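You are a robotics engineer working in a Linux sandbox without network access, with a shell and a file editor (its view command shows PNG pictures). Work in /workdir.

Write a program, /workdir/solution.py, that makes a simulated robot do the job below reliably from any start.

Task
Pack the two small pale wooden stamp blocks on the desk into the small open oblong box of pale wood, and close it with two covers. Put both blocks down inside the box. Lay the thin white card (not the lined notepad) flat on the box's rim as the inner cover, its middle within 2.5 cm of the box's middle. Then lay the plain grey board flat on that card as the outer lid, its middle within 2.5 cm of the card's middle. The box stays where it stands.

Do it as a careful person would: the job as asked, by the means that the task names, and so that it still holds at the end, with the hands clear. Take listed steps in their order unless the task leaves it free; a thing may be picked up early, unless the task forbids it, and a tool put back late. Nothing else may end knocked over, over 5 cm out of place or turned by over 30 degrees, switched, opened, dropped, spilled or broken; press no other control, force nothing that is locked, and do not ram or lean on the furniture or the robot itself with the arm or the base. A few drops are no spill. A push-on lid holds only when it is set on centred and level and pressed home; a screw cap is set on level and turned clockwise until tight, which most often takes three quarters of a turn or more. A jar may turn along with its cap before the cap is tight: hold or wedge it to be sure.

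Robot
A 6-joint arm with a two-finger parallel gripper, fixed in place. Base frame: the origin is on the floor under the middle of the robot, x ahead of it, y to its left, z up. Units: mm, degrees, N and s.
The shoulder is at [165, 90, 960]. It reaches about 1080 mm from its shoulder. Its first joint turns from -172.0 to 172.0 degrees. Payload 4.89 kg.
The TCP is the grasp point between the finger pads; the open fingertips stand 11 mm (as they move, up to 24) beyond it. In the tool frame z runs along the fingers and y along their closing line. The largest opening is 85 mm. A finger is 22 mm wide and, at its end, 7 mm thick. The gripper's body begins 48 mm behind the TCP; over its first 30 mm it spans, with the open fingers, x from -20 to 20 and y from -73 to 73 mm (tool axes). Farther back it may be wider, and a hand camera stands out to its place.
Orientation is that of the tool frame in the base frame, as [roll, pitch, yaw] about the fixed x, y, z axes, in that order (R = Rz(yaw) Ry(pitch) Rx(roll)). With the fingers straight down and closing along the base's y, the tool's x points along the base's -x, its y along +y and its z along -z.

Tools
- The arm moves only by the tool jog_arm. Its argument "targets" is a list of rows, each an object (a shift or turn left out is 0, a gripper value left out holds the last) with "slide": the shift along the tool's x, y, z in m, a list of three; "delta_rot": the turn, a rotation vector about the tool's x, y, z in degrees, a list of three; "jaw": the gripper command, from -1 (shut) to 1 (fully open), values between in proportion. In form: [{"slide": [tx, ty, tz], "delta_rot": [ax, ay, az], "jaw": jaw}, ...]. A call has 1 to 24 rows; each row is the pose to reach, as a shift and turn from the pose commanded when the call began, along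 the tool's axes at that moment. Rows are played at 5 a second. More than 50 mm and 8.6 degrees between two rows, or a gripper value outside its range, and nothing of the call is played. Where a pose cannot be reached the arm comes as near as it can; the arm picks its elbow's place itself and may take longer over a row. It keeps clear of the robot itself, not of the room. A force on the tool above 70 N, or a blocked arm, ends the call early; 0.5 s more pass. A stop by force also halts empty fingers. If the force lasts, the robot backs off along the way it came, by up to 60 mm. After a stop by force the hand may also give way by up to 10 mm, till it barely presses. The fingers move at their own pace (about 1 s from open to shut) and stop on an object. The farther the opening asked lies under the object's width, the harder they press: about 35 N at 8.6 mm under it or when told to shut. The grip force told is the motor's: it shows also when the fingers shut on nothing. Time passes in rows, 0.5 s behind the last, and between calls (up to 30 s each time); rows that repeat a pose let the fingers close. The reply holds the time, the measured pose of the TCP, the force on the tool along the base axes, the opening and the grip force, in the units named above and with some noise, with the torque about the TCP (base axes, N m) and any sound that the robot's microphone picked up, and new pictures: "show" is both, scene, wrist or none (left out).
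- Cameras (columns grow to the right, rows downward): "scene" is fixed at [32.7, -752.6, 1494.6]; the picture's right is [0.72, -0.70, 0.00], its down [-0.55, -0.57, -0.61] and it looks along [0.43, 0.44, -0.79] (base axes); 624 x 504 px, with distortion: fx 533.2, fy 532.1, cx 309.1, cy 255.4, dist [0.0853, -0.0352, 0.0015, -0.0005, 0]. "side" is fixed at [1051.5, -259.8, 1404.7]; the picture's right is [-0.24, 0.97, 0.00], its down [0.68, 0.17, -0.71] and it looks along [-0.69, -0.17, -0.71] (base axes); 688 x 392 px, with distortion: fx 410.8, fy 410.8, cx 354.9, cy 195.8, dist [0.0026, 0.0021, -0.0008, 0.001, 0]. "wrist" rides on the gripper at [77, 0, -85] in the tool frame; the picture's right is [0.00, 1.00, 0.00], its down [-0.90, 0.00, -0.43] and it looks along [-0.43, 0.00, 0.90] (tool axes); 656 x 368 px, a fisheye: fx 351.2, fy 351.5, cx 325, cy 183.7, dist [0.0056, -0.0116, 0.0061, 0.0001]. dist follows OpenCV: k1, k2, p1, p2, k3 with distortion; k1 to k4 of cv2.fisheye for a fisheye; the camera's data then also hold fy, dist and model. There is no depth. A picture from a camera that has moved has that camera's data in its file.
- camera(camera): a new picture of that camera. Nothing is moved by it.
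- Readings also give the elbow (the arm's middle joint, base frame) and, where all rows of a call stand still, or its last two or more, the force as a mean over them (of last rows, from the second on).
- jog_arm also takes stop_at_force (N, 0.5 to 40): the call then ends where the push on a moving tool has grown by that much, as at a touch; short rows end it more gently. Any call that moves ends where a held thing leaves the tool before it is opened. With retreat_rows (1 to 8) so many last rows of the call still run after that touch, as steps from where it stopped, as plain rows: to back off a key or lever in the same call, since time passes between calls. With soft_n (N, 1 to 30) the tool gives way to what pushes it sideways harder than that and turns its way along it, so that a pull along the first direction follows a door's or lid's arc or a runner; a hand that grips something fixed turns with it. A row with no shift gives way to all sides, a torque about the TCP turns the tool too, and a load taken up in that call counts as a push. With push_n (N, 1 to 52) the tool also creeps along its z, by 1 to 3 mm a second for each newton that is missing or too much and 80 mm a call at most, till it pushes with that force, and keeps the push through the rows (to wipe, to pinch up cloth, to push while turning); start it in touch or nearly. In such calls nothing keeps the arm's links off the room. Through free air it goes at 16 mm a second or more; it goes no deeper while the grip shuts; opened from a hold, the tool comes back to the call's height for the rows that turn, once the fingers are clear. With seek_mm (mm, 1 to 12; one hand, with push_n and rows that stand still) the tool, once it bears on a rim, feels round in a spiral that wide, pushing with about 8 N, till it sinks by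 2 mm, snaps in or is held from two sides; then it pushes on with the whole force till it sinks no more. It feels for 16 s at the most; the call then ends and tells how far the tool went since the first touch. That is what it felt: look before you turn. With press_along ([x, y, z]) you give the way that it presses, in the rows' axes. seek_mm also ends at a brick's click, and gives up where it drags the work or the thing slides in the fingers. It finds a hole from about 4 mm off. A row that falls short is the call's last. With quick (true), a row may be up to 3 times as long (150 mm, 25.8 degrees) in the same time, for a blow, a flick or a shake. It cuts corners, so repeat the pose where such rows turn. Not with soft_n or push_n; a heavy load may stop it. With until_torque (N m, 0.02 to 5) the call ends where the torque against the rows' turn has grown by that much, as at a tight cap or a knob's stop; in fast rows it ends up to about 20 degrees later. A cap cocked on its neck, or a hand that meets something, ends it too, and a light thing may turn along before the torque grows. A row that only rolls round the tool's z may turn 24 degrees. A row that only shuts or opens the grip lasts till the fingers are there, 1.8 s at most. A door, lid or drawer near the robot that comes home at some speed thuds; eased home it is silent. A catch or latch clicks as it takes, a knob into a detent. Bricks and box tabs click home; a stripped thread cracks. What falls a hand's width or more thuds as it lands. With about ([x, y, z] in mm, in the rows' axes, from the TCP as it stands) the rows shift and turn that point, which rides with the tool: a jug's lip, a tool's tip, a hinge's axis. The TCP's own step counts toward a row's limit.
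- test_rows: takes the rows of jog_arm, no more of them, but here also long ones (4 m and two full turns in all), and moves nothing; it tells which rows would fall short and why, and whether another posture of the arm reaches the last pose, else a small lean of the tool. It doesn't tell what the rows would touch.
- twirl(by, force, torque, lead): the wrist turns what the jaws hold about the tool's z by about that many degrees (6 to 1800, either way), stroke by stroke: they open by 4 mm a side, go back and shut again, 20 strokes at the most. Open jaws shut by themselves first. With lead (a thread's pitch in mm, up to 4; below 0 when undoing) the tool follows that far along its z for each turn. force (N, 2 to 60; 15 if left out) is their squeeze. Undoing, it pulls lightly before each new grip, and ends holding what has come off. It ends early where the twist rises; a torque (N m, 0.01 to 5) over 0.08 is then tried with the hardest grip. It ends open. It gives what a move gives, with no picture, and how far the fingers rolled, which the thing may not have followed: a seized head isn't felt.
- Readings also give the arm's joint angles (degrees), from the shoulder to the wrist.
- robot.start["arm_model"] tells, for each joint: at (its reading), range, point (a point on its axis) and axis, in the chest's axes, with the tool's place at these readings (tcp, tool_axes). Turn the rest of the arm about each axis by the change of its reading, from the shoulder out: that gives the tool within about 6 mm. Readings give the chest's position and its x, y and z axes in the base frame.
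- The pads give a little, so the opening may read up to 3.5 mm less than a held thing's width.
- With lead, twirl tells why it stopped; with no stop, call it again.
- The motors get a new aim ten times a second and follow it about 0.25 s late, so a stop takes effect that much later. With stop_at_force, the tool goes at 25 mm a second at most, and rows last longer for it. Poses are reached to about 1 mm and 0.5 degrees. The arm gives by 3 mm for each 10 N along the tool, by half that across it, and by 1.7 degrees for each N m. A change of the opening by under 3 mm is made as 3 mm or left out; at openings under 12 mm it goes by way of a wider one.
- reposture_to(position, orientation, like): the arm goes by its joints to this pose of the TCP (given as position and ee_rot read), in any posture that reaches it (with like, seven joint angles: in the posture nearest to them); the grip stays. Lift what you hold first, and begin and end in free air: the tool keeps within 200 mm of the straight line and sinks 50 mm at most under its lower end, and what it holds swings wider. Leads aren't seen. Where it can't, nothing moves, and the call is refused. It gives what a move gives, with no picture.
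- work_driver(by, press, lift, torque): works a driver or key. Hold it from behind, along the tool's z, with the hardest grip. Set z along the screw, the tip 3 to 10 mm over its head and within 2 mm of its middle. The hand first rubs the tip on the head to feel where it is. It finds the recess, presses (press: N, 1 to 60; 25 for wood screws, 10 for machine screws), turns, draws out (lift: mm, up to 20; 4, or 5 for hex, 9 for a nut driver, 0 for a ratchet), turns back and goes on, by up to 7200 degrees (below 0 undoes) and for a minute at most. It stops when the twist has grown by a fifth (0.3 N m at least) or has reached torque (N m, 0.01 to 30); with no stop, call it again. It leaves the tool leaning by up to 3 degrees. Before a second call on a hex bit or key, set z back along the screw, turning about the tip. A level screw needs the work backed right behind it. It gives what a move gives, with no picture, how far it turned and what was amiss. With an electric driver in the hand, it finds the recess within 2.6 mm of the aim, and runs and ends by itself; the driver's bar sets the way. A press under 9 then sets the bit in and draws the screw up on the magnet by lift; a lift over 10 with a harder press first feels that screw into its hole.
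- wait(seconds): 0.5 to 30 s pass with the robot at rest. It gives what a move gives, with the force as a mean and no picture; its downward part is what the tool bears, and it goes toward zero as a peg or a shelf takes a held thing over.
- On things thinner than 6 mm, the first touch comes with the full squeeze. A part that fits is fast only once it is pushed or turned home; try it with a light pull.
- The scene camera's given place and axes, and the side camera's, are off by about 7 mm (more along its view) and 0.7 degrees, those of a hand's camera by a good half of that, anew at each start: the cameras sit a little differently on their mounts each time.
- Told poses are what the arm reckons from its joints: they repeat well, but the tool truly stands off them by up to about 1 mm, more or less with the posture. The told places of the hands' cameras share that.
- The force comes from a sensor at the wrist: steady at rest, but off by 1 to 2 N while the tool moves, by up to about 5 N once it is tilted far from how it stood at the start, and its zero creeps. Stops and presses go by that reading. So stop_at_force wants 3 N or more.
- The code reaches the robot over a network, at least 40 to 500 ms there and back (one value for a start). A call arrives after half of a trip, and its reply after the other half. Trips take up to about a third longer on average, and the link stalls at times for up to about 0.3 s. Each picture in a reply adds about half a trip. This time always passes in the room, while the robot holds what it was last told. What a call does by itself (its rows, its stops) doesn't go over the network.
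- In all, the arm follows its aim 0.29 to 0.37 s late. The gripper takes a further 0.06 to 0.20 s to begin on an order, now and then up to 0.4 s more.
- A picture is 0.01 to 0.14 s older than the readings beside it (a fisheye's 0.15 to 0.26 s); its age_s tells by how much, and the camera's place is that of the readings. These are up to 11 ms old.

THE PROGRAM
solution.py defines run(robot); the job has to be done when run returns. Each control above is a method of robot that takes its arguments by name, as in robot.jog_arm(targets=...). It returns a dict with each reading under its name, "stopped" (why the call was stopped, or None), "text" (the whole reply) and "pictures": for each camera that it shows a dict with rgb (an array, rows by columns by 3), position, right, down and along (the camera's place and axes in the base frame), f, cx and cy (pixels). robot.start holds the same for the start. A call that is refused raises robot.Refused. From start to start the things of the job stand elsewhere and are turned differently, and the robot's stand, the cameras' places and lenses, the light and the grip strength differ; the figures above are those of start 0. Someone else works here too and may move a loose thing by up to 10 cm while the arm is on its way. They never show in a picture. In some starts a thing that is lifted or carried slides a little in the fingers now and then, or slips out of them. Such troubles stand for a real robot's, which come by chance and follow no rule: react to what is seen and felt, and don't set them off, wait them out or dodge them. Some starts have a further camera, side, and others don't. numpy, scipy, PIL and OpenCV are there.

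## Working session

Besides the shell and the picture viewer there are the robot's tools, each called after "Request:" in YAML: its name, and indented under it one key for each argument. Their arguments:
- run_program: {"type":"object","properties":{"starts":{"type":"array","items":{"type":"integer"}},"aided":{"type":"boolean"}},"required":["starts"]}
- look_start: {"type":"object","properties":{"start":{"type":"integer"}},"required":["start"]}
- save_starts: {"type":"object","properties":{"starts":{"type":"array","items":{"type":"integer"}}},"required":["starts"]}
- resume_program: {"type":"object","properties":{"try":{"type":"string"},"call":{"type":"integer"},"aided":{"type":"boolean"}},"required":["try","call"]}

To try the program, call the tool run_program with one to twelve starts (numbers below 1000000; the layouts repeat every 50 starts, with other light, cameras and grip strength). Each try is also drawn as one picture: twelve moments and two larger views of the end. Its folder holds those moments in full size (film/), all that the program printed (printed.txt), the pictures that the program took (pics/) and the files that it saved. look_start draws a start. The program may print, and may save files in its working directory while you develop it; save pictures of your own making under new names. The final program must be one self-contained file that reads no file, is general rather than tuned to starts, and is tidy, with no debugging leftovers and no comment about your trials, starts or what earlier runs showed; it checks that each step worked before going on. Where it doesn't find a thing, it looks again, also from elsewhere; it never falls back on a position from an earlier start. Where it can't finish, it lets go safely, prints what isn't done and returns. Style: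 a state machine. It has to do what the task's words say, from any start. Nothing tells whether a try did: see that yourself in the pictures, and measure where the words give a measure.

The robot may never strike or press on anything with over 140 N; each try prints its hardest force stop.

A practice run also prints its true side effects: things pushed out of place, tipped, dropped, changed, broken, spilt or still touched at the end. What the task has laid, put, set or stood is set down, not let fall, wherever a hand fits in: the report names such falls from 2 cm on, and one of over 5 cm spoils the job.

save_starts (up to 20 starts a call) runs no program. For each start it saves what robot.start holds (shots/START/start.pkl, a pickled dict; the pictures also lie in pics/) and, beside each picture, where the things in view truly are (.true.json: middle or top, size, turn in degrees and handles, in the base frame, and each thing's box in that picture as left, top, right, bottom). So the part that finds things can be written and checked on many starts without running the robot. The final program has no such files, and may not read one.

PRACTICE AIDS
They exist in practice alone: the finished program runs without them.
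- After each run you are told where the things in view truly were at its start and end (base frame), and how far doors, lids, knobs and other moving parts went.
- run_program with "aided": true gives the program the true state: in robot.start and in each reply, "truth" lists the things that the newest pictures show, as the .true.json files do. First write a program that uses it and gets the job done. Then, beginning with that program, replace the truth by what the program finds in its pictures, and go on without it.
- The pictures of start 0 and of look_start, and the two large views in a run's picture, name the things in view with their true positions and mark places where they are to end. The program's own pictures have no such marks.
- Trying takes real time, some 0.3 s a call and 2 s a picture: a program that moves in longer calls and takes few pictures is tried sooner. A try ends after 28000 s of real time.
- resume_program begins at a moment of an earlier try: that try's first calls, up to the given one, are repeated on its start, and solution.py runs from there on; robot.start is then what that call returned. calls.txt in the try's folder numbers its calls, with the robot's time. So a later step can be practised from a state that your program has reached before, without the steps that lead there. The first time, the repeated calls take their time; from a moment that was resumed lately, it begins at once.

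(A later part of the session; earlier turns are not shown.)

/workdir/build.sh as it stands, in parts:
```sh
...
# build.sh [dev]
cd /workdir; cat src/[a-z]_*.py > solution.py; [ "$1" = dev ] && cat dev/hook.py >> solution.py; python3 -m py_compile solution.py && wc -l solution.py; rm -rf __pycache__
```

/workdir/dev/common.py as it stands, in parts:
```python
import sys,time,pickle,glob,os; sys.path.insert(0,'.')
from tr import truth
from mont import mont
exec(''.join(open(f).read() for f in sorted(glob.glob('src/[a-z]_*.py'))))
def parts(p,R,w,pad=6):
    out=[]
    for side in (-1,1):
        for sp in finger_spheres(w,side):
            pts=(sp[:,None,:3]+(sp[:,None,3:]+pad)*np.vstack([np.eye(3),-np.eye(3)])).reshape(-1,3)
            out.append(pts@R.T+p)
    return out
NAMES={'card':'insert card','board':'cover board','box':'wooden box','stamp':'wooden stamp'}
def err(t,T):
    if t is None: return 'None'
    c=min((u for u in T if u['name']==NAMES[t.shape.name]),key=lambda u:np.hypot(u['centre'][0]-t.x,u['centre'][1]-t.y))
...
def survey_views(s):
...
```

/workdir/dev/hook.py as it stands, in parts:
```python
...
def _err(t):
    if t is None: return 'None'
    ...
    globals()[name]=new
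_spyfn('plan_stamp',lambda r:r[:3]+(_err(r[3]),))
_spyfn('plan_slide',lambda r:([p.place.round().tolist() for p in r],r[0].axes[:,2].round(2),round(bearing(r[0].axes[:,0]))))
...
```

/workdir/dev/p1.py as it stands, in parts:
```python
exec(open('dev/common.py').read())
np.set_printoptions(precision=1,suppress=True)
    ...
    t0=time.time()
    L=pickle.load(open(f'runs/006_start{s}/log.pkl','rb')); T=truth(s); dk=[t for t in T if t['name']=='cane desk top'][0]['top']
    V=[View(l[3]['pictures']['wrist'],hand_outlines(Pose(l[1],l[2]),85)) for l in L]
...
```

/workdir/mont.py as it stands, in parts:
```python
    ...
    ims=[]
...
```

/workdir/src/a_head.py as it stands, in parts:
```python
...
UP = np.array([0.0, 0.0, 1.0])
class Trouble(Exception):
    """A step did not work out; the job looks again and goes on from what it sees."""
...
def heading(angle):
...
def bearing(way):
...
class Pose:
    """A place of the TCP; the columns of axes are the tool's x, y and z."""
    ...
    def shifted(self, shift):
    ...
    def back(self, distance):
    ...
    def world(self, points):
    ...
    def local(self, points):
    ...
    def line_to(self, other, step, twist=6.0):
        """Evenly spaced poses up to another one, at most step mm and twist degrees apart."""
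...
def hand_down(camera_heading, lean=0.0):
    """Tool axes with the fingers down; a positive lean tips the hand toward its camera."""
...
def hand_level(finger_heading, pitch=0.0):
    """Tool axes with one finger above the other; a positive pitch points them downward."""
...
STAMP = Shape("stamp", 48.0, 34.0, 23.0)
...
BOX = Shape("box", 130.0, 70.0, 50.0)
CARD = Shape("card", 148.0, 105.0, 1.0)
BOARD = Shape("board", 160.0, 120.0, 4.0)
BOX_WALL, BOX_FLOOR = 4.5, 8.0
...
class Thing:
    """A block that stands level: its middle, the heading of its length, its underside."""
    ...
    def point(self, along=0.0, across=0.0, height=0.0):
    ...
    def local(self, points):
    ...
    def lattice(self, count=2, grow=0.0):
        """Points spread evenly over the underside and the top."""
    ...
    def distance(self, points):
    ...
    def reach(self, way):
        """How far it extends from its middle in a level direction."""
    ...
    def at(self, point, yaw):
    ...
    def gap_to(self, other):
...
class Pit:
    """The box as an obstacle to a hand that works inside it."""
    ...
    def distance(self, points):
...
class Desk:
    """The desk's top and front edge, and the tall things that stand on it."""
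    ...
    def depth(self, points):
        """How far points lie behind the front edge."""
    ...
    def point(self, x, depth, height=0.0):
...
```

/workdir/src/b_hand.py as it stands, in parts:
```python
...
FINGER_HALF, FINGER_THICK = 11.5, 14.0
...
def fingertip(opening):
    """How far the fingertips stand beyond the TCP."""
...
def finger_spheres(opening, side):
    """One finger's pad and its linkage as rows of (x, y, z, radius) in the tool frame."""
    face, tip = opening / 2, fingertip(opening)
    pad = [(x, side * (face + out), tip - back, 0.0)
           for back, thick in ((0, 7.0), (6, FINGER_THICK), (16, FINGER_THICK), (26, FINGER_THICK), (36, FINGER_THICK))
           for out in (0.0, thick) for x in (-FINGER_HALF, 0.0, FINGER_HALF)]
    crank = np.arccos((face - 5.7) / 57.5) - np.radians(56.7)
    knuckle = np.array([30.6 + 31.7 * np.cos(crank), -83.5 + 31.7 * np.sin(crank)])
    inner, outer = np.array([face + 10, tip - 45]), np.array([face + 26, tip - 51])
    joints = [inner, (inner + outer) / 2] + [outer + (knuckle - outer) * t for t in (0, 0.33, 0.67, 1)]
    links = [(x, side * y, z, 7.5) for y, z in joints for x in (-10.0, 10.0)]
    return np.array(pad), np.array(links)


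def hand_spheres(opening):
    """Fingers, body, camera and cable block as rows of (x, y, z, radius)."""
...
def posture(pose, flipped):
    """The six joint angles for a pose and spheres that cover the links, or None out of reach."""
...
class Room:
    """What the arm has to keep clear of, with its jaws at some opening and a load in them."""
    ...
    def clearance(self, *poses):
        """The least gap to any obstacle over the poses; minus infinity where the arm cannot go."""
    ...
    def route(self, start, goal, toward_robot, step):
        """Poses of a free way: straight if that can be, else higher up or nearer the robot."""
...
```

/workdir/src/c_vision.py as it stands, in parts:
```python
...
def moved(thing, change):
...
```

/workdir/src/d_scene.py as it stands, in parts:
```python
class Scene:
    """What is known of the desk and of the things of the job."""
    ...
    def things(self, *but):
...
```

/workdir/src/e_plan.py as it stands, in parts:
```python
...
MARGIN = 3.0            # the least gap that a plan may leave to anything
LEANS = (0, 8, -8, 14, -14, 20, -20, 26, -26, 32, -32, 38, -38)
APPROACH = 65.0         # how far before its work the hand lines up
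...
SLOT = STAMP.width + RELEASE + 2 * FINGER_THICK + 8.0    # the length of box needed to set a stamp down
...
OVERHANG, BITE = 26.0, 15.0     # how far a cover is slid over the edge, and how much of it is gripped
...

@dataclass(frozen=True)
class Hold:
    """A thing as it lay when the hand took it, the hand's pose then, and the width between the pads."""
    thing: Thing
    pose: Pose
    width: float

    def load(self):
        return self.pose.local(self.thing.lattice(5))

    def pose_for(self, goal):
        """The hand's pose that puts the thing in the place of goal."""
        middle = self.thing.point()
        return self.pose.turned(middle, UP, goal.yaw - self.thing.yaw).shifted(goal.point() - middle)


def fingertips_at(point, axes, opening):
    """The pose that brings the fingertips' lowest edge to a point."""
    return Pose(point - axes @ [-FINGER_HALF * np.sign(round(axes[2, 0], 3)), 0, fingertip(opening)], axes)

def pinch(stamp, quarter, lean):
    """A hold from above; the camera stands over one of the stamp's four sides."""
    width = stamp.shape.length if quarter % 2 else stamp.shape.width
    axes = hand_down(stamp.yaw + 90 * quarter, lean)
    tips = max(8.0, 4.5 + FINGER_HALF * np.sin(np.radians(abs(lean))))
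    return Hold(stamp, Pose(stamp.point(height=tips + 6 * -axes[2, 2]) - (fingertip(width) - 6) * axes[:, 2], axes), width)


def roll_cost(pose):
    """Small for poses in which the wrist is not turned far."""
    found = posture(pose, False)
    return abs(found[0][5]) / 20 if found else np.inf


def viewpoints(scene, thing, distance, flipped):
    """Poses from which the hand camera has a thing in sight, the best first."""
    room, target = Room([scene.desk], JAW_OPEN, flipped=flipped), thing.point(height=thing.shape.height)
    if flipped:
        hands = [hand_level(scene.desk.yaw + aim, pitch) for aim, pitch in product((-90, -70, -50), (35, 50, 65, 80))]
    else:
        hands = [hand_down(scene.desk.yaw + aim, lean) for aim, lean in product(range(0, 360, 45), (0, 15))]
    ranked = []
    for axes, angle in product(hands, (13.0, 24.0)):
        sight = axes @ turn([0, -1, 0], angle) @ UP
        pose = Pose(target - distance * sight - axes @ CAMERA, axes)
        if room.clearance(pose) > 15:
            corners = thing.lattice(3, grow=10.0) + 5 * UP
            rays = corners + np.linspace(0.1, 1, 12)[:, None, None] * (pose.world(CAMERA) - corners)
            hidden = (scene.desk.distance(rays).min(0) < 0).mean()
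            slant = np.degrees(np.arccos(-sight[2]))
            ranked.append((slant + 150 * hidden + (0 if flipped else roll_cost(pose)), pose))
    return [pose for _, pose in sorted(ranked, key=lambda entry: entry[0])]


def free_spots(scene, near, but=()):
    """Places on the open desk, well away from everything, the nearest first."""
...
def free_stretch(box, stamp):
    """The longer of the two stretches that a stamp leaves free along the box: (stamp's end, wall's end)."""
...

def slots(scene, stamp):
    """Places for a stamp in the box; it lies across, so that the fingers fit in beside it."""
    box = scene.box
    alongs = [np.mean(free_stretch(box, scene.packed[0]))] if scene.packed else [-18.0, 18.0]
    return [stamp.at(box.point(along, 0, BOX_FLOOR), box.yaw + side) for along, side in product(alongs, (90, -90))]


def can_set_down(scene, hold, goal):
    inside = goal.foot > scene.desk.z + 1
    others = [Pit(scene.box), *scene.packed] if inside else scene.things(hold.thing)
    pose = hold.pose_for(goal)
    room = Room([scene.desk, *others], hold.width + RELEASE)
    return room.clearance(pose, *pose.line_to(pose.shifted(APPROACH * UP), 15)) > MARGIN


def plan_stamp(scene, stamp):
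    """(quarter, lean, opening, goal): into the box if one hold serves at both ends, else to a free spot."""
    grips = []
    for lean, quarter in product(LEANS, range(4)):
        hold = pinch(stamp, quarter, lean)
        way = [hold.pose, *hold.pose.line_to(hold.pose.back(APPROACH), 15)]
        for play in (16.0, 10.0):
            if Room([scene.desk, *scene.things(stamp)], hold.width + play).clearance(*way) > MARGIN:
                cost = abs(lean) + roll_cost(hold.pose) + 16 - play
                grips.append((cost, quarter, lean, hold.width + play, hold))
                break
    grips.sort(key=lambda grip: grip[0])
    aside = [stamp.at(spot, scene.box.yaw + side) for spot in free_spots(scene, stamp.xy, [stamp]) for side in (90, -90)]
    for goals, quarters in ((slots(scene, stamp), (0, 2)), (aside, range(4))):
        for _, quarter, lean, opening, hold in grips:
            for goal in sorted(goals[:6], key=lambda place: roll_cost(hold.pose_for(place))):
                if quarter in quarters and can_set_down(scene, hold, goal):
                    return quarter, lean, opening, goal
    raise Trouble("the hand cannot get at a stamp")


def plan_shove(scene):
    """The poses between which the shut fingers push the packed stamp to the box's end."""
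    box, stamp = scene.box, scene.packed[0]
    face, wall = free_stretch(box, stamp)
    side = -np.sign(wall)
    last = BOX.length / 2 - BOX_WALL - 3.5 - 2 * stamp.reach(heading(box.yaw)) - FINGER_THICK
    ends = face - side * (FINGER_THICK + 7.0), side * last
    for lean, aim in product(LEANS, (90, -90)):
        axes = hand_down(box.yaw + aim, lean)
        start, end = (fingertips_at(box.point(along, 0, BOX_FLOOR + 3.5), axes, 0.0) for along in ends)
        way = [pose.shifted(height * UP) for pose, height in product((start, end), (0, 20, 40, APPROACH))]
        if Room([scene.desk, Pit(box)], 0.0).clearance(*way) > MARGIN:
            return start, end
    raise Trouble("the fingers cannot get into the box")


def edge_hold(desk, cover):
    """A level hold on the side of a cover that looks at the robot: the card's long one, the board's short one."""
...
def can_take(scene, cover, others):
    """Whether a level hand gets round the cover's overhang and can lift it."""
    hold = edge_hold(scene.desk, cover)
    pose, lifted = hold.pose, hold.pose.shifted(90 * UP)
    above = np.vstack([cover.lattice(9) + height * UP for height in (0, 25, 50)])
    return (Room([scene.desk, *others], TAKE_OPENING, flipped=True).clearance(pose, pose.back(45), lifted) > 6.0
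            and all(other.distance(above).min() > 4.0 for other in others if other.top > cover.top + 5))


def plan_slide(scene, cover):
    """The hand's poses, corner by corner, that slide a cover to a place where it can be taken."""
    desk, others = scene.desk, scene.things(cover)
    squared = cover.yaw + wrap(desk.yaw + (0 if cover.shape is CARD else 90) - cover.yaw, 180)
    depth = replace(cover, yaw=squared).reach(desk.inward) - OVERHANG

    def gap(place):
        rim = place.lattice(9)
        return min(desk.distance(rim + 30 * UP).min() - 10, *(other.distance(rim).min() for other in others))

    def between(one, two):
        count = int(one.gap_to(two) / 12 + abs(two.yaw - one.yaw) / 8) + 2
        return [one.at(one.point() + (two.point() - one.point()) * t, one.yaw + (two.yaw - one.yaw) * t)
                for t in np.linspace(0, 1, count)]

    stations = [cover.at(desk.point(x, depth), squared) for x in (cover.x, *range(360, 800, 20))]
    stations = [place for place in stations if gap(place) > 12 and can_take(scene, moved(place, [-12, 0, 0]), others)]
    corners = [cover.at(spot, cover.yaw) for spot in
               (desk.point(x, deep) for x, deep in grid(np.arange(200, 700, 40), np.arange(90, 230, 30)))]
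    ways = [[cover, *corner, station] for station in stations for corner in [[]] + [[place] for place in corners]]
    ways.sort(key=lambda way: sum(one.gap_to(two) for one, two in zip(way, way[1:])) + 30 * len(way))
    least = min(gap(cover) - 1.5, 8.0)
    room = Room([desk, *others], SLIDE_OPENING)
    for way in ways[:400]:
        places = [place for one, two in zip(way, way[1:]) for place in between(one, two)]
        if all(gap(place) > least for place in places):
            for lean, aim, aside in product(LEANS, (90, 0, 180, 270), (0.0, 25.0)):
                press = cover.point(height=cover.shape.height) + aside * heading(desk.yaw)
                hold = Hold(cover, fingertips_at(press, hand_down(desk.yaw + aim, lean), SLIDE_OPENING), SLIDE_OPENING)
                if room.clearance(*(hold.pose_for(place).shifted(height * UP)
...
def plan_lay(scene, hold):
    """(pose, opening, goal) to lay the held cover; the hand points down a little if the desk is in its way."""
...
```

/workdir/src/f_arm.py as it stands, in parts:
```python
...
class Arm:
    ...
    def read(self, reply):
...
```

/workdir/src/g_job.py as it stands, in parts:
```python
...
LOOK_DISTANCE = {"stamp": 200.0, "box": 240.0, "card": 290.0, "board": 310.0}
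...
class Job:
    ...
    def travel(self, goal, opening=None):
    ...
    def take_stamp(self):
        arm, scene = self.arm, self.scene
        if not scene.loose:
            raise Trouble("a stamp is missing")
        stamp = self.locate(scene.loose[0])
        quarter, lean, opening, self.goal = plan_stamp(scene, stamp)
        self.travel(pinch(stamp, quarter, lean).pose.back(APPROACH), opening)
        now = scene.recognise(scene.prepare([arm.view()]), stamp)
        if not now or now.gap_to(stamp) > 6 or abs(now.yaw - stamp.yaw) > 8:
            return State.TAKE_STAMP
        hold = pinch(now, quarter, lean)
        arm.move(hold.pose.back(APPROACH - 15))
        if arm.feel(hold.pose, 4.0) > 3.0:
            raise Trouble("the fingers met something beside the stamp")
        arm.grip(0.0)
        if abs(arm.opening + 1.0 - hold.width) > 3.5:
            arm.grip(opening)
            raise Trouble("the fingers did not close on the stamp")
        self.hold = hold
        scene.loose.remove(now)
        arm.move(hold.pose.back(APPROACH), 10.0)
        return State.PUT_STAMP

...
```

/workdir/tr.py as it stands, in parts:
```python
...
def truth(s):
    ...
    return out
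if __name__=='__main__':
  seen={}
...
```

```bash
cd /workdir; cat > dev/pl.py <<'E'
exec(open('dev/common.py').read())
def scene_of(s):
    T=truth(s); dk=[t for t in T if t['name']=='cane desk top'][0]['top']; S=Scene()
    S.desk=Desk(edge_y=dk[1]+333,sorter_x=dk[0]-108,shade=np.array([dk[0]+586,dk[1]+101.]),foot=np.array([dk[0]+661,dk[1]+78.]))
    g=lambda sh:[Thing(sh,t['centre'][0],t['centre'][1],t['yaw']+(90 if sh is BOARD else 0),735.) for t in T if t['name']==NAMES[sh.name]]
    S.box=g(BOX)[0]; S.lying={CARD:g(CARD)[0],BOARD:g(BOARD)[0]}; S.loose=g(STAMP); return S
def sim(S):
    out=[]
    for t in S.things():
        n=len(viewpoints(S,t,LOOK_DISTANCE[t.shape.name],False))
        if n<3: out.append(f'FEWVIEWS {t.shape.name} {n}')
    for k in range(8):
        if not S.loose: break
        if S.packed and abs(np.subtract(*free_stretch(S.box,S.packed[0])))<SLOT:
            a,b=plan_shove(S); st=S.packed[0]; side=np.sign(S.box.local(st.point())[0]); S.packed=[st.at(S.box.point(40*side,0,8),st.yaw)]; out.append('shove%d'%np.degrees(np.arccos(-a.axes[2,2]+-1e-9)))
        q,l,o,g=plan_stamp(S,S.loose[0]); S.loose.pop(0)
        (S.packed if g.foot>736 else S.loose).insert(0,g); out.append('%s(q%d l%d o%d)'%('in' if g.foot>736 else 'ASIDE',q,l,o))
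    for sh in (CARD,BOARD):
        c=S.lying[sh]
        if not can_take(S,c,S.things(c)):
            w=plan_slide(S,c); c=c.at(w[-1].world(w[0].local(c.point())),c.yaw); S.lying[sh]=c
            out.append('slide%d l%d x%d'%(len(w),np.degrees(np.arccos(-w[0].axes[2,2]-1e-9)),c.x))
            assert can_take(S,c,S.things(c))
        vp=viewpoints(S,c,300,True); h=edge_hold(S.desk,c)
        hub=Pose(S.desk.point(520,-130,265),hand_level(-65)); R=Room([S.desk,*S.things()],85,None,True)
        if not vp or not R.route(hub,vp[0],-S.desk.inward,42) or not R.route(vp[0],h.pose.back(45),-S.desk.inward,42): out.append('NOROUTE %d'%len(vp))
        del S.lying[sh]; p,o,g=plan_lay(S,h)
        if not Room([S.desk,*S.things()],h.width,h.load(),True).route(h.pose.shifted(85*UP),p.shifted(30*UP),-S.desk.inward,25): out.append('NOCARRY')
        S.laid[sh]=g; out.append('lay h%d p%d o%d'%(bearing(p.axes[:,2]),np.degrees(np.arcsin(-p.axes[2,2]))+.1,o))
    return out
if __name__=='__main__':
  for s in eval(sys.argv[1]):
    t0=time.time()
    try: o=sim(scene_of(s))
    except Trouble as e: o=['FAIL',e]
    print(s,*o,'%.0fs'%(time.time()-t0),flush=True)
E
(python3 dev/pl.py 'range(20)' > v/o1.txt 2>&1 &  python3 dev/pl.py 'range(20,40)' > v/o2.txt 2>&1; wait); cat v/o1.txt v/o2.txt
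```

```text
0 in(q0 l0 o50) shove0 in(q2 l0 o50) slide2 l0 x440 lay h-81 p0 o15 slide2 l0 x380 lay h-81 p0 o18 1s
1 in(q2 l0 o50) shove0 in(q2 l0 o50) slide2 l0 x403 lay h-81 p0 o15 slide2 l0 x380 lay h-81 p0 o18 1s
2 ASIDE(q1 l0 o64) ASIDE(q0 l0 o50) ASIDE(q0 l0 o50) ASIDE(q0 l0 o50) ASIDE(q0 l0 o50) ASIDE(q0 l0 o50) ASIDE(q0 l0 o50) ASIDE(q0 l0 o50) slide2 l0 x528 lay h-85 p3 o24 slide2 l0 x393 lay h-85 p0 o18 3s
3 FAIL the hand cannot get at a stamp 0s
4 in(q2 l14 o50) shove26 ASIDE(q3 l0 o64) ASIDE(q2 l0 o50) ASIDE(q2 l0 o50) ASIDE(q2 l0 o50) ASIDE(q2 l0 o50) ASIDE(q2 l0 o50) ASIDE(q2 l0 o50) slide2 l0 x380 lay h-85 p3 o24 slide2 l20 x380 lay h-85 p0 o18 3s
5 in(q2 l0 o50) shove0 in(q2 l0 o50) slide2 l0 x450 lay h-85 p0 o15 slide2 l0 x380 lay h-85 p0 o18 1s
Traceback (most recent call last):
  File "/workdir/dev/pl.py", line 34, in <module>
    try: o=sim(scene_of(s))
           ~~~^^^^^^^^^^^^^
  File "/workdir/dev/pl.py", line 23, in sim
    assert can_take(S,c,S.things(c))
           ~~~~~~~~^^^^^^^^^^^^^^^^^
AssertionError
20 FEWVIEWS stamp 2 ASIDE(q0 l20 o50) in(q0 l8 o50) shove20 in(q0 l14 o50) slide2 l0 x422 lay h-85 p0 o15 slide2 l14 x380 lay h-85 p0 o18 1s
21 FAIL there is no way to slide the board to the edge 3s
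22 FAIL there is no way to slide the card to the edge 2s
23 in(q0 l8 o50) shove20 in(q0 l14 o50) slide2 l0 x432 lay h-85 p0 o15 slide2 l0 x380 lay h-85 p0 o18 1s
24 in(q2 l8 o50) shove20 in(q0 l14 o50) slide2 l0 x440 lay h-85 p0 o15 slide2 l0 x380 lay h-81 p0 o18 1s
25 ASIDE(q1 l8 o64) in(q0 l14 o50) shove20 ASIDE(q0 l0 o50) ASIDE(q0 l0 o50) ASIDE(q0 l0 o50) ASIDE(q0 l0 o50) ASIDE(q0 l0 o50) ASIDE(q0 l0 o50) slide2 l0 x418 lay h-85 p3 o24 slide2 l8 x380 lay h-85 p0 o18 2s
26 FEWVIEWS board 2 in(q2 l8 o50) shove14 in(q0 l8 o50) slide2 l0 x522 lay h-85 p0 o15 slide2 l20 x380 lay h-85 p0 o18 1s
27 FEWVIEWS stamp 2 ASIDE(q1 l20 o64) in(q0 l0 o50) shove14 in(q0 l8 o50) slide2 l0 x389 lay h-85 p3 o24 slide2 l0 x380 lay h-85 p0 o18 1s
28 in(q0 l0 o50) shove14 in(q2 l8 o50) slide2 l0 x562 lay h-85 p0 o15 slide2 l14 x380 lay h-85 p0 o18 1s
29 FEWVIEWS stamp 2 in(q0 l0 o50) shove14 ASIDE(q1 l32 o64) in(q0 l-8 o50) slide2 l0 x380 lay h-85 p0 o15 slide2 l14 x380 lay h-85 p0 o18 1s
30 in(q0 l0 o50) shove0 in(q2 l0 o50) slide2 l0 x434 lay h-81 p0 o15 slide2 l8 x380 lay h-81 p0 o18 1s
31 FAIL the hand cannot get at a stamp 0s
Traceback (most recent call last):
  File "/workdir/dev/pl.py", line 34, in <module>
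    try: o=sim(scene_of(s))
           ~~~^^^^^^^^^^^^^
  File "/workdir/dev/pl.py", line 23, in sim
    assert can_take(S,c,S.things(c))
           ~~~~~~~~^^^^^^^^^^^^^^^^^
AssertionError
```

```bash
cd /workdir; python3 - <<'E'
p=open('src/e_plan.py').read()
p=p.replace("LEANS = (0, 8, -8, 14, -14, 20, -20, 26, -26, 32, -32, 38, -38)","LEANS = (0, 8, -8, 14, -14, 20, -20, 25, -25, 30, -30, 35, 39, 43, 46)")
old=p[p.index('def pinch('):p.index('def roll_cost')]
p=p.replace(old,'''@dataclass(frozen=True)
class Pinch:
    """A way to take a stamp from above."""
    quarter: int        # over which of its four sides the camera stands
    lean: float
    shift: float        # of the fingers from its middle toward the camera
    play: float         # by how much the jaws stand wider than the stamp

    def hold(self, stamp):
        aim, width = stamp.yaw + 90 * self.quarter, stamp.shape.length if self.quarter % 2 else stamp.shape.width
        axes = hand_down(aim, self.lean)
        tips = max(8.0, 4.5 + FINGER_HALF * abs(axes[2, 0]))
        top = stamp.point(height=stamp.shape.height) + self.shift * heading(aim)
        beyond = (stamp.shape.height - tips) / -axes[2, 2]
        return Hold(stamp, Pose(top + (beyond - fingertip(width)) * axes[:, 2], axes), width)


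''')
old=p[p.index('def plan_stamp('):p.index('def plan_shove')]
p=p.replace(old,'''def plan_stamp(scene, stamp):
    """A pinch and a goal for a stamp: the box if one pinch serves at both ends, else a free spot."""
    pinches = []
    for quarter, lean, shift, play in product(range(4), LEANS, (0.0, 14.0), (16.0, 10.0)):
        pinch = Pinch(quarter, lean, shift, play)
        hold = pinch.hold(stamp)
        way = [hold.pose, *hold.pose.line_to(hold.pose.back(APPROACH), 15)]
        if Room([scene.desk, *scene.things(stamp)], hold.width + play).clearance(*way) > MARGIN:
            pinches.append((abs(lean) + roll_cost(hold.pose) + 2 * shift - play, pinch))
    pinches = [pinch for _, pinch in sorted(pinches, key=lambda entry: entry[0])]
    spots = free_spots(scene, stamp.xy, [stamp])[:3]
    aside = [stamp.at(spot, scene.box.yaw + side) for spot, side in product(spots, (90, -90))]
    for goals, fitting in ((slots(scene, stamp), [pinch for pinch in pinches if pinch.quarter % 2 == 0]), (aside, pinches)):
        for pinch in fitting:
            hold = pinch.hold(stamp)
            for goal in sorted(goals, key=lambda place: roll_cost(hold.pose_for(place))):
                if can_set_down(scene, hold, goal):
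                    return pinch, goal
    raise Trouble("the hand cannot get at a stamp")


''')
p=p.replace("product(range(0, 360, 45), (0, 15))","product(range(0, 360, 45), (0, 12, 24))")
p=p.replace("clearance(pose, pose.back(45), lifted) > 6.0","clearance(pose, pose.back(BITE + 20), lifted) > 6.0")
p=p.replace('''    depth = replace(cover, yaw=squared).reach(desk.inward) - OVERHANG
''','''    depths = np.arange(replace(cover, yaw=squared).reach(desk.inward) - OVERHANG, 24.0, -13.0)
''')
p=p.replace('''    stations = [cover.at(desk.point(x, depth), squared) for x in (cover.x, *range(360, 800, 20))]
    stations = [place for place in stations if gap(place) > 12 and can_take(scene, moved(place, [-12, 0, 0]), others)]
''','''    def serves(place):
        return gap(place) > 12 and all(can_take(scene, moved(place, [error, -2, 0]), others) for error in (-12, 12))

    stations = [cover.at(desk.point(x, depth), squared) for x, depth in product((cover.x, *range(360, 800, 15)), depths)]
    stations = list(filter(serves, stations))
''')
p=p.replace("for one, two in zip(way, way[1:])) + 30 * len(way))","for one, two in zip(way, way[1:]))\n              + 30 * len(way) - 3 * desk.depth(way[-1].xy))")
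p=p.replace('''        start, end = (fingertips_at(box.point(along, 0, BOX_FLOOR + 3.5), axes, 0.0) for along in ends)
''','''        centred = -16 * np.tan(np.radians(lean)) * heading(box.yaw + aim) + FINGER_HALF * np.sign(lean) * axes[:, 0] * [1, 1, 0]
        start, end = (fingertips_at(box.point(along, 0, BOX_FLOOR + 3.5) + centred, axes, 0.0) for along in ends)
''')
open('src/e_plan.py','w').write(p)
j=open('src/g_job.py').read()
j=j.replace('''        quarter, lean, opening, self.goal = plan_stamp(scene, stamp)
        self.travel(pinch(stamp, quarter, lean).pose.back(APPROACH), opening)
''','''        pinch, self.goal = plan_stamp(scene, stamp)
        opening = pinch.hold(stamp).width + pinch.play
        self.travel(pinch.hold(stamp).pose.back(APPROACH), opening)
''').replace("hold = pinch(now, quarter, lean)","hold = pinch.hold(now)").replace("pose.back(45)","pose.back(BITE + 20)")
open('src/g_job.py','w').write(j)
h=open('dev/hook.py').read().replace("r[:3]+(_err(r[3]),)","(r[0],_err(r[1]))"); open('dev/hook.py','w').write(h)
t=open('dev/pl.py').read().replace("q,l,o,g=plan_stamp(S,S.loose[0])","P,g=plan_stamp(S,S.loose[0]); q,l,o=P.quarter,P.lean,P.play*100+P.shift").replace("back(45)","back(35)").replace("out.append('slide%d l%d x%d'%(len(w),np.degrees(np.arccos(-w[0].axes[2,2]-1e-9)),c.x))","out.append('slide%d l%d x%d d%d'%(len(w),np.degrees(np.arccos(-w[0].axes[2,2]-1e-9))+.1,c.x,S.desk.depth(c.xy)))").replace("range(8)","range(5)"); open('dev/pl.py','w').write(t)
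E
(python3 dev/pl.py 'range(20)' > v/o1.txt 2>&1 &  python3 dev/pl.py 'range(20,40)' > v/o2.txt 2>&1; wait); cat v/o1.txt v/o2.txt | sed 's/ o1600//g; s/lay h-85 p0 o1[58]/L/g'
```

```text
0 in(q0 l0) shove0 in(q2 l0) slide2 l0 x450 d26 lay h-81 p0 o15 slide2 l0 x375 d54 lay h-81 p0 o18 2s
1 in(q2 l0) shove0 in(q2 l0) slide2 l0 x403 d26 lay h-81 p0 o15 slide2 l0 x375 d54 lay h-81 p0 o18 2s
2 ASIDE(q1 l0) ASIDE(q0 l0) ASIDE(q0 l0) ASIDE(q0 l0) ASIDE(q0 l0) slide2 l0 x528 d26 lay h-85 p3 o24 slide2 l0 x393 d54 L 6s
3 FAIL the hand cannot get at a stamp 1s
4 FAIL the fingers cannot get into the box 1s
5 in(q2 l0) shove0 in(q2 l0) slide2 l0 x450 d26 L slide2 l0 x375 d54 L 2s
6 in(q2 l8) shove20 ASIDE(q2 l0) ASIDE(q2 l0) ASIDE(q2 l0) ASIDE(q2 l0) slide2 l0 x555 d26 lay h-85 p3 o24 slide2 l14 x375 d54 L 4s
7 ASIDE(q0 l0) ASIDE(q0 l0) ASIDE(q0 l0) ASIDE(q0 l0) ASIDE(q0 l0) slide2 l0 x468 d26 lay h-85 p3 o24 slide2 l0 x375 d54 L 5s
8 FAIL the fingers cannot get into the box 2s
9 FAIL the fingers cannot get into the box 1s
10 in(q2 l0) shove0 in(q2 l0) slide2 l0 x442 d26 L slide2 l0 x375 d54 L 2s
11 in(q0 l8) shove20 ASIDE(q2 l0) ASIDE(q2 l0) ASIDE(q2 l0) ASIDE(q2 l0) slide2 l0 x541 d26 lay h-85 p3 o24 slide2 l0 x375 d54 L 4s
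12 in(q0 l8) shove14 in(q0 l14) slide2 l0 x558 d26 L slide2 l0 x375 d54 L 2s
13 ASIDE(q3 l25) in(q2 l0) shove8 in(q0 l-8) slide2 l0 x405 d26 L slide2 l0 x375 d54 L 3s
14 in(q0 l8) shove8 in(q0 l8) slide2 l0 x450 d26 L slide2 l14 x375 d54 lay h-81 p0 o18 2s
15 FEWVIEWS stamp 2 ASIDE(q0 l39) in(q0 l0) shove20 ASIDE(q0 l0) ASIDE(q0 l0) ASIDE(q0 l0) slide2 l0 x408 d26 lay h-85 p3 o24 slide2 l0 x375 d54 L 5s
16 in(q0 l14) shove14 in(q2 l14) slide2 l0 x368 d26 L slide2 l0 x375 d54 L 2s
17 in(q0 l14) shove14 in(q2 l14) slide2 l0 x452 d26 L slide2 l0 x375 d54 L 2s
18 ASIDE(q0 l20) in(q0 l0) shove14 in(q2 l14) slide2 l0 x435 d26 lay h-85 p3 o24 slide2 l0 x375 d54 L 2s
19 in(q0 l0) shove14 in(q0 l14) slide2 l0 x450 d26 L slide2 l0 x375 d54 lay h-81 p0 o18 2s
20 ASIDE(q0 l25) in(q0 l14) shove14 in(q0 l14) slide2 l0 x422 d26 L slide2 l14 x375 d54 L 3s
21 FAIL there is no way to slide the board to the edge 8s
22 FAIL there is no way to slide the card to the edge 5s
23 in(q0 l8) shove20 ASIDE(q0 l14) ASIDE(q0 l0) ASIDE(q0 l0) ASIDE(q0 l0) slide3 l0 x405 d26 L slide2 l0 x375 d54 L 5s
24 in(q2 l8) shove14 in(q0 l14) slide2 l0 x450 d26 L slide2 l0 x375 d54 lay h-81 p0 o18 2s
25 FAIL there is no way to slide the board to the edge 7s
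26 in(q2 l8) shove8 in(q0 l8) slide2 l0 x522 d26 L slide2 l20 x375 d54 L 2s
27 ASIDE(q1 l20) in(q0 l0) shove14 in(q0 l8) slide2 l0 x389 d26 lay h-85 p3 o24 slide2 l0 x375 d54 L 3s
28 in(q0 l0) shove8 in(q2 l8) slide2 l0 x562 d26 L slide2 l14 x375 d54 L 2s
29 FEWVIEWS stamp 2 in(q0 l0) shove8 ASIDE(q1 l30) in(q0 l-8) slide2 l0 x375 d26 L slide2 l14 x375 d54 L 3s
30 in(q0 l0) shove0 in(q2 l0) slide2 l0 x434 d26 lay h-81 p0 o15 slide2 l8 x375 d54 lay h-81 p0 o18 2s
31 FEWVIEWS stamp 1 ASIDE(q0 l43) in(q0 l0) shove14 in(q2 l14) slide2 l0 x450 d26 L slide2 l8 x375 d54 lay h-81 p0 o18 2s
32 in(q0 l14) shove8 in(q0 l0) slide2 l0 x555 d26 L slide2 l14 x375 d54 L 2s
33 in(q0 l8) shove8 in(q0 l8) slide2 l0 x516 d26 L slide2 l0 x375 d54 L 2s
34 in(q2 l0) shove8 in(q0 l-8) slide2 l14 x450 d26 lay h-81 p0 o15 slide2 l20 x375 d54 lay h-77 p0 o18 2s
35 in(q2 l0) shove0 in(q2 l0) slide2 l0 x390 d26 L slide2 l14 x375 d54 L 2s
36 FEWVIEWS stamp 1 ASIDE(q2 l39) in(q2 l0) shove0 in(q2 l0) slide2 l0 x391 d26 L slide2 l14 x375 d54 L 3s
37 FEWVIEWS stamp 0 ASIDE(q3 l0) in(q2 l8) shove14 ASIDE(q2 l46) in(q2 l-14) slide2 l0 x480 d26 lay h-85 p6 o34 slide2 l0 x375 d54 L 3s
38 FEWVIEWS stamp 2 in(q2 l8) shove8 ASIDE(q1 l35) in(q0 l8) slide2 l0 x442 d26 L slide2 l0 x375 d54 L 3s
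39 in(q2 l8 o1000) shove14 in(q2 l14) slide2 l0 x375 d26 L slide2 l0 x375 d54 L 2s
```

```bash
cd /workdir; cat > dev/pl2.py <<'E'
import sys; sys.argv=['x']; __name__='m'; exec(open('dev/pl.py').read())
np.set_printoptions(precision=1,suppress=True,linewidth=200)
for s in (2,4,9):
  S=scene_of(s); st=S.loose[0]; print(s,S.box.xy-S.desk.shade)
  for lean in (8,14,20,25,30,35):
    h=Pinch(0,lean,0,16).hold(st)
    g=st.at(S.box.point(-18,0,8),S.box.yaw+90); p=h.pose_for(g)
    sp=hand_spheres(39); d=Pit(S.box).distance(p.world(sp[:,:3]))-sp[:,3]
    print('  ',lean,'pit %.1f'%d.min(),sp[d.argmin()],'lamp',np.array([Room([S.desk],39).clearance(p.shifted(z*UP)) for z in (0,15,30,45,55,65)]))
E
python3 dev/pl2.py
```

```text
2 [ -5. 116.]
   8 pit 6.1 [ 10.  -37.5 -25.2   7.5] lamp [-13.5 -15.2 -16.7 -13.6 -10.2  -5.8]
   14 pit 4.3 [ 10.  -37.5 -25.2   7.5] lamp [-3.6 -6.8 -5.9 -2.7  0.6  4.8]
   20 pit 2.5 [ 10.  -37.5 -25.2   7.5] lamp [ 6.5  4.1  5.1  8.2 11.4 15.4]
   25 pit 1.2 [ 10.  -37.5 -25.2   7.5] lamp [13.  13.4 14.5 17.6 20.6 24.4]
   30 pit -0.5 [ 10.   29.5 -22.2   7.5] lamp [13.  22.8 23.9 26.7 29.5 30.1]
   35 pit -3.3 [ 10.  -37.5 -25.2   7.5] lamp [13.  28.  33.  35.6 38.  32.9]
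4 [ 36. 117.]
   8 pit 6.1 [ 10.  -37.5 -25.2   7.5] lamp [-14.  -15.6 -17.1 -14.  -10.5  -6.1]
   14 pit 4.3 [ 10.  -37.5 -25.2   7.5] lamp [-4.4 -7.4 -6.5 -3.3  0.   4.3]
   20 pit 2.5 [ 10.  -37.5 -25.2   7.5] lamp [ 5.8  3.2  4.3  7.4 10.6 14.6]
   25 pit 1.2 [ 10.  -37.5 -25.2   7.5] lamp [13.  12.4 13.5 16.6 19.6 23.4]
   30 pit -0.5 [ 10.   29.5 -22.2   7.5] lamp [13.  21.7 22.7 25.6 28.5 26.8]
   35 pit -3.3 [ 10.  -37.5 -25.2   7.5] lamp [13.  28.  31.8 34.4 35.1 29.6]
9 [-128.   38.]
   8 pit 6.1 [ 10.  -37.5 -25.2   7.5] lamp [15.   9.8 -1.4 -1.3 -0.   2.2]
   14 pit 4.3 [ 10.  -37.5 -25.2   7.5] lamp [13.8 12.7  3.4  3.4  4.5  5.9]
   20 pit 2.5 [ 10.  -37.5 -25.2   7.5] lamp [13.  16.9  8.7  8.4  9.2  9.7]
   25 pit 1.2 [ 10.  -37.5 -25.2   7.5] lamp [13.  21.2 13.6 13.  12.7 13. ]
   30 pit -0.5 [ 10.   29.5 -22.2   7.5] lamp [13.  26.1 18.7 16.8 16.3 15.6]
   35 pit -3.3 [ 10.  -37.5 -25.2   7.5] lamp [13.  28.  24.1 20.9 19.9 18.2]
```

```bash
cd /workdir; python3 - <<'E'
p=open('src/e_plan.py').read()
p=p.replace("tips = max(8.0, 4.5 + FINGER_HALF * abs(axes[2, 0]))","tips = 8.0 + FINGER_HALF * abs(axes[2, 0])")
p=p.replace("BOX_FLOOR + 3.5) + centred","BOX_FLOOR + 5.0) + centred").replace("centred = -16 * np.tan","centred = -22 * np.tan")
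open('src/e_plan.py','w').write(p)
b=open('src/b_hand.py').read()
b=b.replace("for x in (-10.0, 10.0)]","for x in (-8.5, 8.5)]")
open('src/b_hand.py','w').write(b)
E
python3 dev/pl2.py | head -7
(python3 dev/pl.py '(2,3,4,6,7,8,9,11)' > v/o1.txt 2>&1 &  python3 dev/pl.py '(15,21,22,23,25,31,37)' > v/o2.txt 2>&1; wait); cat v/o1.txt v/o2.txt | sed 's/ o1600//g; s/lay h-85 p0 o1[58]/L/g'
```

```text
2 [ -5. 116.]
   8 pit 7.8 [  8.5 -37.5 -25.2   7.5] lamp [-13.2 -14.8 -16.3 -12.9  -9.3  -4.8]
   14 pit 7.2 [  8.5 -37.5 -25.2   7.5] lamp [-2.9 -6.1 -4.8 -1.2  2.4  6.8]
   20 pit 6.1 [  8.5 -37.5 -25.2   7.5] lamp [ 6.1  5.4  6.9 10.5 13.9 18.1]
   25 pit 4.4 [  8.5 -29.5 -22.2   7.5] lamp [15.3 15.1 16.7 20.1 23.3 27.3]
   30 pit 1.5 [  8.5  29.5 -22.2   7.5] lamp [16.5 24.9 26.4 29.5 32.6 32.1]
   35 pit -1.5 [  8.5 -29.5 -22.2   7.5] lamp [16.5 31.5 35.9 38.8 39.5 35.3]
2 in(q2 l20) shove25 in(q2 l20) slide2 l0 x528 d26 lay h-85 p3 o24 slide2 l0 x393 d54 L 2s
3 FAIL the hand cannot get at a stamp 1s
4 in(q2 l14) shove25 in(q0 l20) slide2 l0 x375 d26 lay h-85 p3 o24 slide2 l20 x375 d54 L 3s
6 in(q2 l8) shove20 in(q2 l20) slide2 l0 x555 d26 lay h-85 p3 o24 slide2 l14 x375 d54 L 2s
7 in(q0 l20) shove20 in(q0 l20) slide2 l0 x468 d26 lay h-85 p3 o24 slide2 l0 x375 d54 L 2s
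8 ASIDE(q1 l14) in(q0 l14) shove25 in(q0 l25) slide2 l0 x482 d26 lay h-85 p6 o34 slide2 l0 x375 d54 L 3s
9 FAIL the fingers cannot get into the box 1s
11 in(q0 l8) shove20 in(q2 l20) slide2 l0 x541 d26 lay h-85 p3 o24 slide2 l0 x375 d54 L 2s
15 FEWVIEWS stamp 2 ASIDE(q0 l39) in(q0 l0) shove20 in(q0 l14) slide2 l0 x408 d26 lay h-85 p3 o24 slide2 l0 x375 d54 L 3s
21 FAIL the fingers cannot get into the box 1s
22 FAIL the fingers cannot get into the box 1s
23 in(q0 l8) shove20 in(q0 l20) slide2 l0 x432 d26 L slide2 l0 x375 d54 L 2s
25 ASIDE(q1 l8) in(q0 l14) shove20 in(q0 l20) slide2 l0 x418 d26 lay h-85 p3 o24 slide2 l8 x375 d54 L 3s
31 FEWVIEWS stamp 1 ASIDE(q0 l43) in(q0 l0) shove14 in(q2 l8) slide2 l0 x450 d26 L slide2 l8 x375 d54 lay h-81 p0 o18 2s
37 FEWVIEWS stamp 0 ASIDE(q3 l0) in(q2 l8) shove14 ASIDE(q2 l46) in(q2 l-14) slide2 l0 x480 d26 lay h-85 p6 o34 slide2 l0 x375 d54 L 3s
```

```bash
cd /workdir; python3 - <<'E'
p=open('src/e_plan.py').read()
old=p[p.index('def slots('):p.index('def can_set_down')]
p=p.replace(old,'''def slot(scene):
    """The place for a stamp in the box; the first goes toward the lamp, which leaves the hand the freer end."""
    box = scene.box
    if scene.packed:
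        return box.point(np.mean(free_stretch(box, scene.packed[0])), 0, BOX_FLOOR)
    return box.point(np.copysign(6.0, (scene.desk.shade - box.xy) @ heading(box.yaw)[:2]), 0, BOX_FLOOR)


''')
old=p[p.index('    spots = free_spots(scene, stamp.xy'):p.index('    raise Trouble("the hand cannot get at a stamp")')]
p=p.replace(old,'''    options = [(pinch, slot(scene)) for pinch in pinches if pinch.quarter % 2 == 0]
    for pinch, spot in options + list(product(pinches, free_spots(scene, stamp.xy, [stamp]))):
        hold = pinch.hold(stamp)
        across = [stamp.at(spot, scene.box.yaw + side) for side in (90, -90)]
        for goal in sorted(across, key=lambda place: roll_cost(hold.pose_for(place))):
            if can_set_down(scene, hold, goal):
                return pinch, goal
''')
p=p.replace("product(range(0, 360, 45), (0, 12, 24))","product(range(0, 360, 45), (0, 12, 24, 36))")
p=p.replace("for axes, angle in product(hands, (13.0, 24.0)):","for axes, angle, farther in product(hands, (13.0, 24.0), (0.0, 70.0)):")
p=p.replace("pose = Pose(target - distance * sight","pose = Pose(target - (distance + farther) * sight")
p=p.replace("ranked.append((slant + 150 * hidden +","ranked.append((slant + 150 * hidden + farther / 3 +")
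open('src/e_plan.py','w').write(p)
E
(python3 dev/pl.py '(2,3,4,6,7,8,9,11,34)' > v/o1.txt 2>&1 &  python3 dev/pl.py '(15,21,22,23,25,31,37)' > v/o2.txt 2>&1; wait); cat v/o1.txt v/o2.txt | sed 's/ o1600//g; s/lay h-85 p0 o1[58]/L/g'
cat > dev/pl2.py <<'E'
import sys; sys.argv=['x']; __name__='m'; exec(open('dev/pl.py').read())
np.set_printoptions(precision=1,suppress=True,linewidth=200)
S=scene_of(3); st=S.loose[0]; print(st,S.desk)
for lean in (30,35,39,43,46):
    h=Pinch(0,lean,14,16).hold(st)
    print(lean,posture(h.pose,False)[0],[[round(Room([o],50).clearance(h.pose.back(b)),1) for b in (0,30,65)] for o in [S.desk]+S.things(st)[:2]])
E
python3 dev/pl2.py | sed 's/np.float64//g'
```

```text
2 in(q2 l20) shove25 in(q2 l20) slide2 l0 x528 d26 lay h-85 p3 o24 slide2 l0 x393 d54 L 2s
3 FAIL the hand cannot get at a stamp 1s
4 in(q2 l20) shove20 in(q0 l14) slide2 l0 x375 d26 lay h-85 p3 o24 slide2 l20 x375 d54 L 3s
6 in(q2 l-14) shove25 in(q2 l20) slide2 l0 x555 d26 lay h-85 p3 o24 slide2 l14 x375 d54 L 2s
7 in(q0 l20) shove20 in(q0 l20) slide2 l0 x468 d26 lay h-85 p3 o24 slide2 l0 x375 d54 L 2s
8 ASIDE(q1 l14) in(q0 l20) shove25 in(q0 l14) slide2 l0 x482 d26 lay h-85 p6 o34 slide2 l0 x375 d54 L 3s
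9 FAIL there is no way to slide the board to the edge 7s
11 in(q0 l20) shove20 in(q2 l8) slide2 l0 x541 d26 lay h-85 p3 o24 slide2 l0 x375 d54 L 2s
34 in(q2 l0) shove8 in(q0 l-8) slide2 l14 x450 d26 lay h-81 p0 o15 slide2 l20 x375 d54 lay h-77 p0 o18 3s
15 ASIDE(q0 l39) in(q0 l14) shove14 in(q0 l0) slide2 l0 x408 d26 lay h-85 p3 o24 slide2 l0 x375 d54 L 3s
21 FAIL there is no way to slide the board to the edge 7s
22 FAIL there is no way to slide the card to the edge 5s
23 in(q0 l14) shove20 in(q0 l14) slide2 l0 x432 d26 L slide2 l0 x375 d54 L 2s
25 ASIDE(q1 l8) in(q0 l20) shove20 in(q0 l14) slide2 l0 x418 d26 lay h-85 p3 o24 slide2 l8 x375 d54 L 3s
31 ASIDE(q0 l43) in(q0 l8) shove8 in(q2 l0) slide2 l0 x450 d26 L slide2 l8 x375 d54 lay h-81 p0 o18 3s
37 ASIDE(q3 l0) in(q2 l8) shove14 ASIDE(q2 l46) in(q2 l-14) slide2 l0 x480 d26 lay h-85 p6 o34 slide2 l0 x375 d54 L 3s
Thing(shape=Shape(name='stamp', length=48.0, width=34.0, height=23.0), x=680.0, y=-604.0, yaw=143.0, foot=735.0, score=1.0) Desk(z=735.0, edge_y=-412.0, yaw=0.0, sorter_x=42.0, shade=array([ 736., -644.]), foot=array([ 811., -667.]))
30 [-56.3  54.6  80.1 163.2  80.5 -16.9] [[(-1.6), (7.1), (29.9)], [(-1.9), (8.8), (22.9)], [(52.4), (78.3), (106.1)]]
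35 [-56.8  55.1  83.  171.4  78.8 -16.4] [[(7.2), (18.9), (42.9)], [(-4.2), (8.1), (22.2)], [(41.4), (66.0), (94.7)]]
39 [-57.2  55.8  84.9 177.9  77.4 -16. ] [[(9.7), (28.2), (53.1)], [(-6.3), (8.1), (22.1)], [(32.3), (55.6), (82.8)]]
43 [-57.6  56.8  86.4 184.3  76.1 -15.4] [[(9.6), (31.6), (57.2)], [(-7.6), (8.4), (22.3)], [(23.0), (44.9), (70.5)]]
46 [-57.9  57.7  87.3 189.   75.1 -14.9] [[(9.5), (30.4), (54.7)], [(-6.5), (8.7), (21.8)], [(15.9), (36.7), (61.0)]]
```

```bash
cd /workdir; python3 - <<'E'
p=open('src/e_plan.py').read()
p=p.replace('''    quarter: int        # over which of its four sides the camera stands
''','''    quarter: int        # over which of its four sides the camera stands
    skew: float         # by how much the closing jaws turn the stamp
''')
p=p.replace('''        aim, width = stamp.yaw + 90 * self.quarter,''','''        stamp = replace(stamp, yaw=stamp.yaw + self.skew)
        aim, width = stamp.yaw + 90 * self.quarter,''')
p=p.replace('''    for quarter, lean, shift, play in product(range(4), LEANS, (0.0, 14.0), (16.0, 10.0)):
        pinch = Pinch(quarter, lean, shift, play)
''','''    for quarter, (skew, play), lean, shift in product(range(4), ((0, 16), (0, 10), (16, 17), (-16, 17)), LEANS, (0, 14)):
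        pinch = Pinch(quarter, skew, lean, shift, play)
''')
p=p.replace("roll_cost(hold.pose) + 2 * shift - play","roll_cost(hold.pose) + 2 * shift + 3 * abs(skew) - play")
p=p.replace("if pinch.quarter % 2 == 0]","if pinch.quarter % 2 == 0 and not pinch.skew]")
p=p.replace("others = [Pit(scene.box), *scene.packed] if inside else scene.things(hold.thing)","others = [Pit(scene.box), *scene.packed] if inside else [\n        other for other in scene.things() if other.gap_to(hold.thing) > 0]")
open('src/e_plan.py','w').write(p)
E
python3 dev/pl.py '(3,)'
cat > dev/pl2.py <<'E'
import sys; sys.argv=['x']; __name__='m'; exec(open('dev/pl.py').read())
np.set_printoptions(precision=1,suppress=True,linewidth=200)
for s,sh in ((9,BOARD),(22,CARD)):
  S=scene_of(s); S.loose=[]
  if sh is BOARD:
    c=S.lying.pop(CARD); S.laid[CARD]=c.at(S.box.point(0,5,50),5)
  c=S.lying[sh]; print(c,S.box,S.desk)
  for x in (375,420,450):
    g=c.at(S.desk.point(x,c.reach(S.desk.inward)-26),c.yaw); print(x,can_take(S,g,S.things(c)),[o.distance(g.lattice(9)).min().round() for o in S.things(c)])
  try: print(plan_slide(S,c))
  except Trouble as e: print(e)
E
python3 dev/pl2.py | sed 's/np.float64//g'
```

```text
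3 ASIDE(q0 l35 o1714) in(q0 l8 o1600) shove8 in(q0 l8 o1600) slide2 l0 x502 d26 lay h-85 p0 o15 slide2 l0 x375 d54 lay h-85 p0 o18 4s
Thing(shape=Shape(name='board', length=160.0, width=120.0, height=4.0), x=141.0, y=-524.0, yaw=90.0, foot=735.0, score=1.0) Thing(shape=Shape(name='box', length=130.0, width=70.0, height=50.0), x=558.0, y=-606.0, yaw=5.0, foot=735.0, score=1.0) Desk(z=735.0, edge_y=-412.0, yaw=0.0, sorter_x=-8.0, shade=array([ 686., -644.]), foot=array([ 761., -667.]))
375 True [(63.0), (64.0)]
420 True [(32.0), (47.0)]
450 True [(29.0), (46.0)]
[Pose(place=array([ 141. , -530.5,  760.3]), axes=array([[ 0. ,  1. , -0. ],
       [ 1. , -0. , -0.2],
       [-0.2,  0. , -1. ]])), Pose(place=array([ 375. , -472.5,  760.3]), axes=array([[ 0. ,  1. , -0. ],
       [ 1. , -0. , -0.2],
       [-0.2,  0. , -1. ]]))]
Thing(shape=Shape(name='card', length=148.0, width=105.0, height=1.0), x=523.0, y=-428.0, yaw=0.0, foot=735.0, score=1.0) Thing(shape=Shape(name='box', length=130.0, width=70.0, height=50.0), x=561.0, y=-571.0, yaw=5.0, foot=735.0, score=1.0) Desk(z=735.0, edge_y=-362.0, yaw=0.0, sorter_x=-8.0, shade=array([ 686., -594.]), foot=array([ 761., -617.]))
375 True [(110.0), (79.0)]
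420 True [(100.0), (124.0)]
450 True [(98.0), (154.0)]
[Pose(place=array([ 523. , -428. ,  755.1]), axes=array([[ 0.,  1.,  0.],
       [ 1., -0.,  0.],
       [ 0.,  0., -1.]])), Pose(place=array([ 450. , -388.5,  755.1]), axes=array([[ 0.,  1.,  0.],
       [ 1., -0.,  0.],
       [ 0.,  0., -1.]]))]
```

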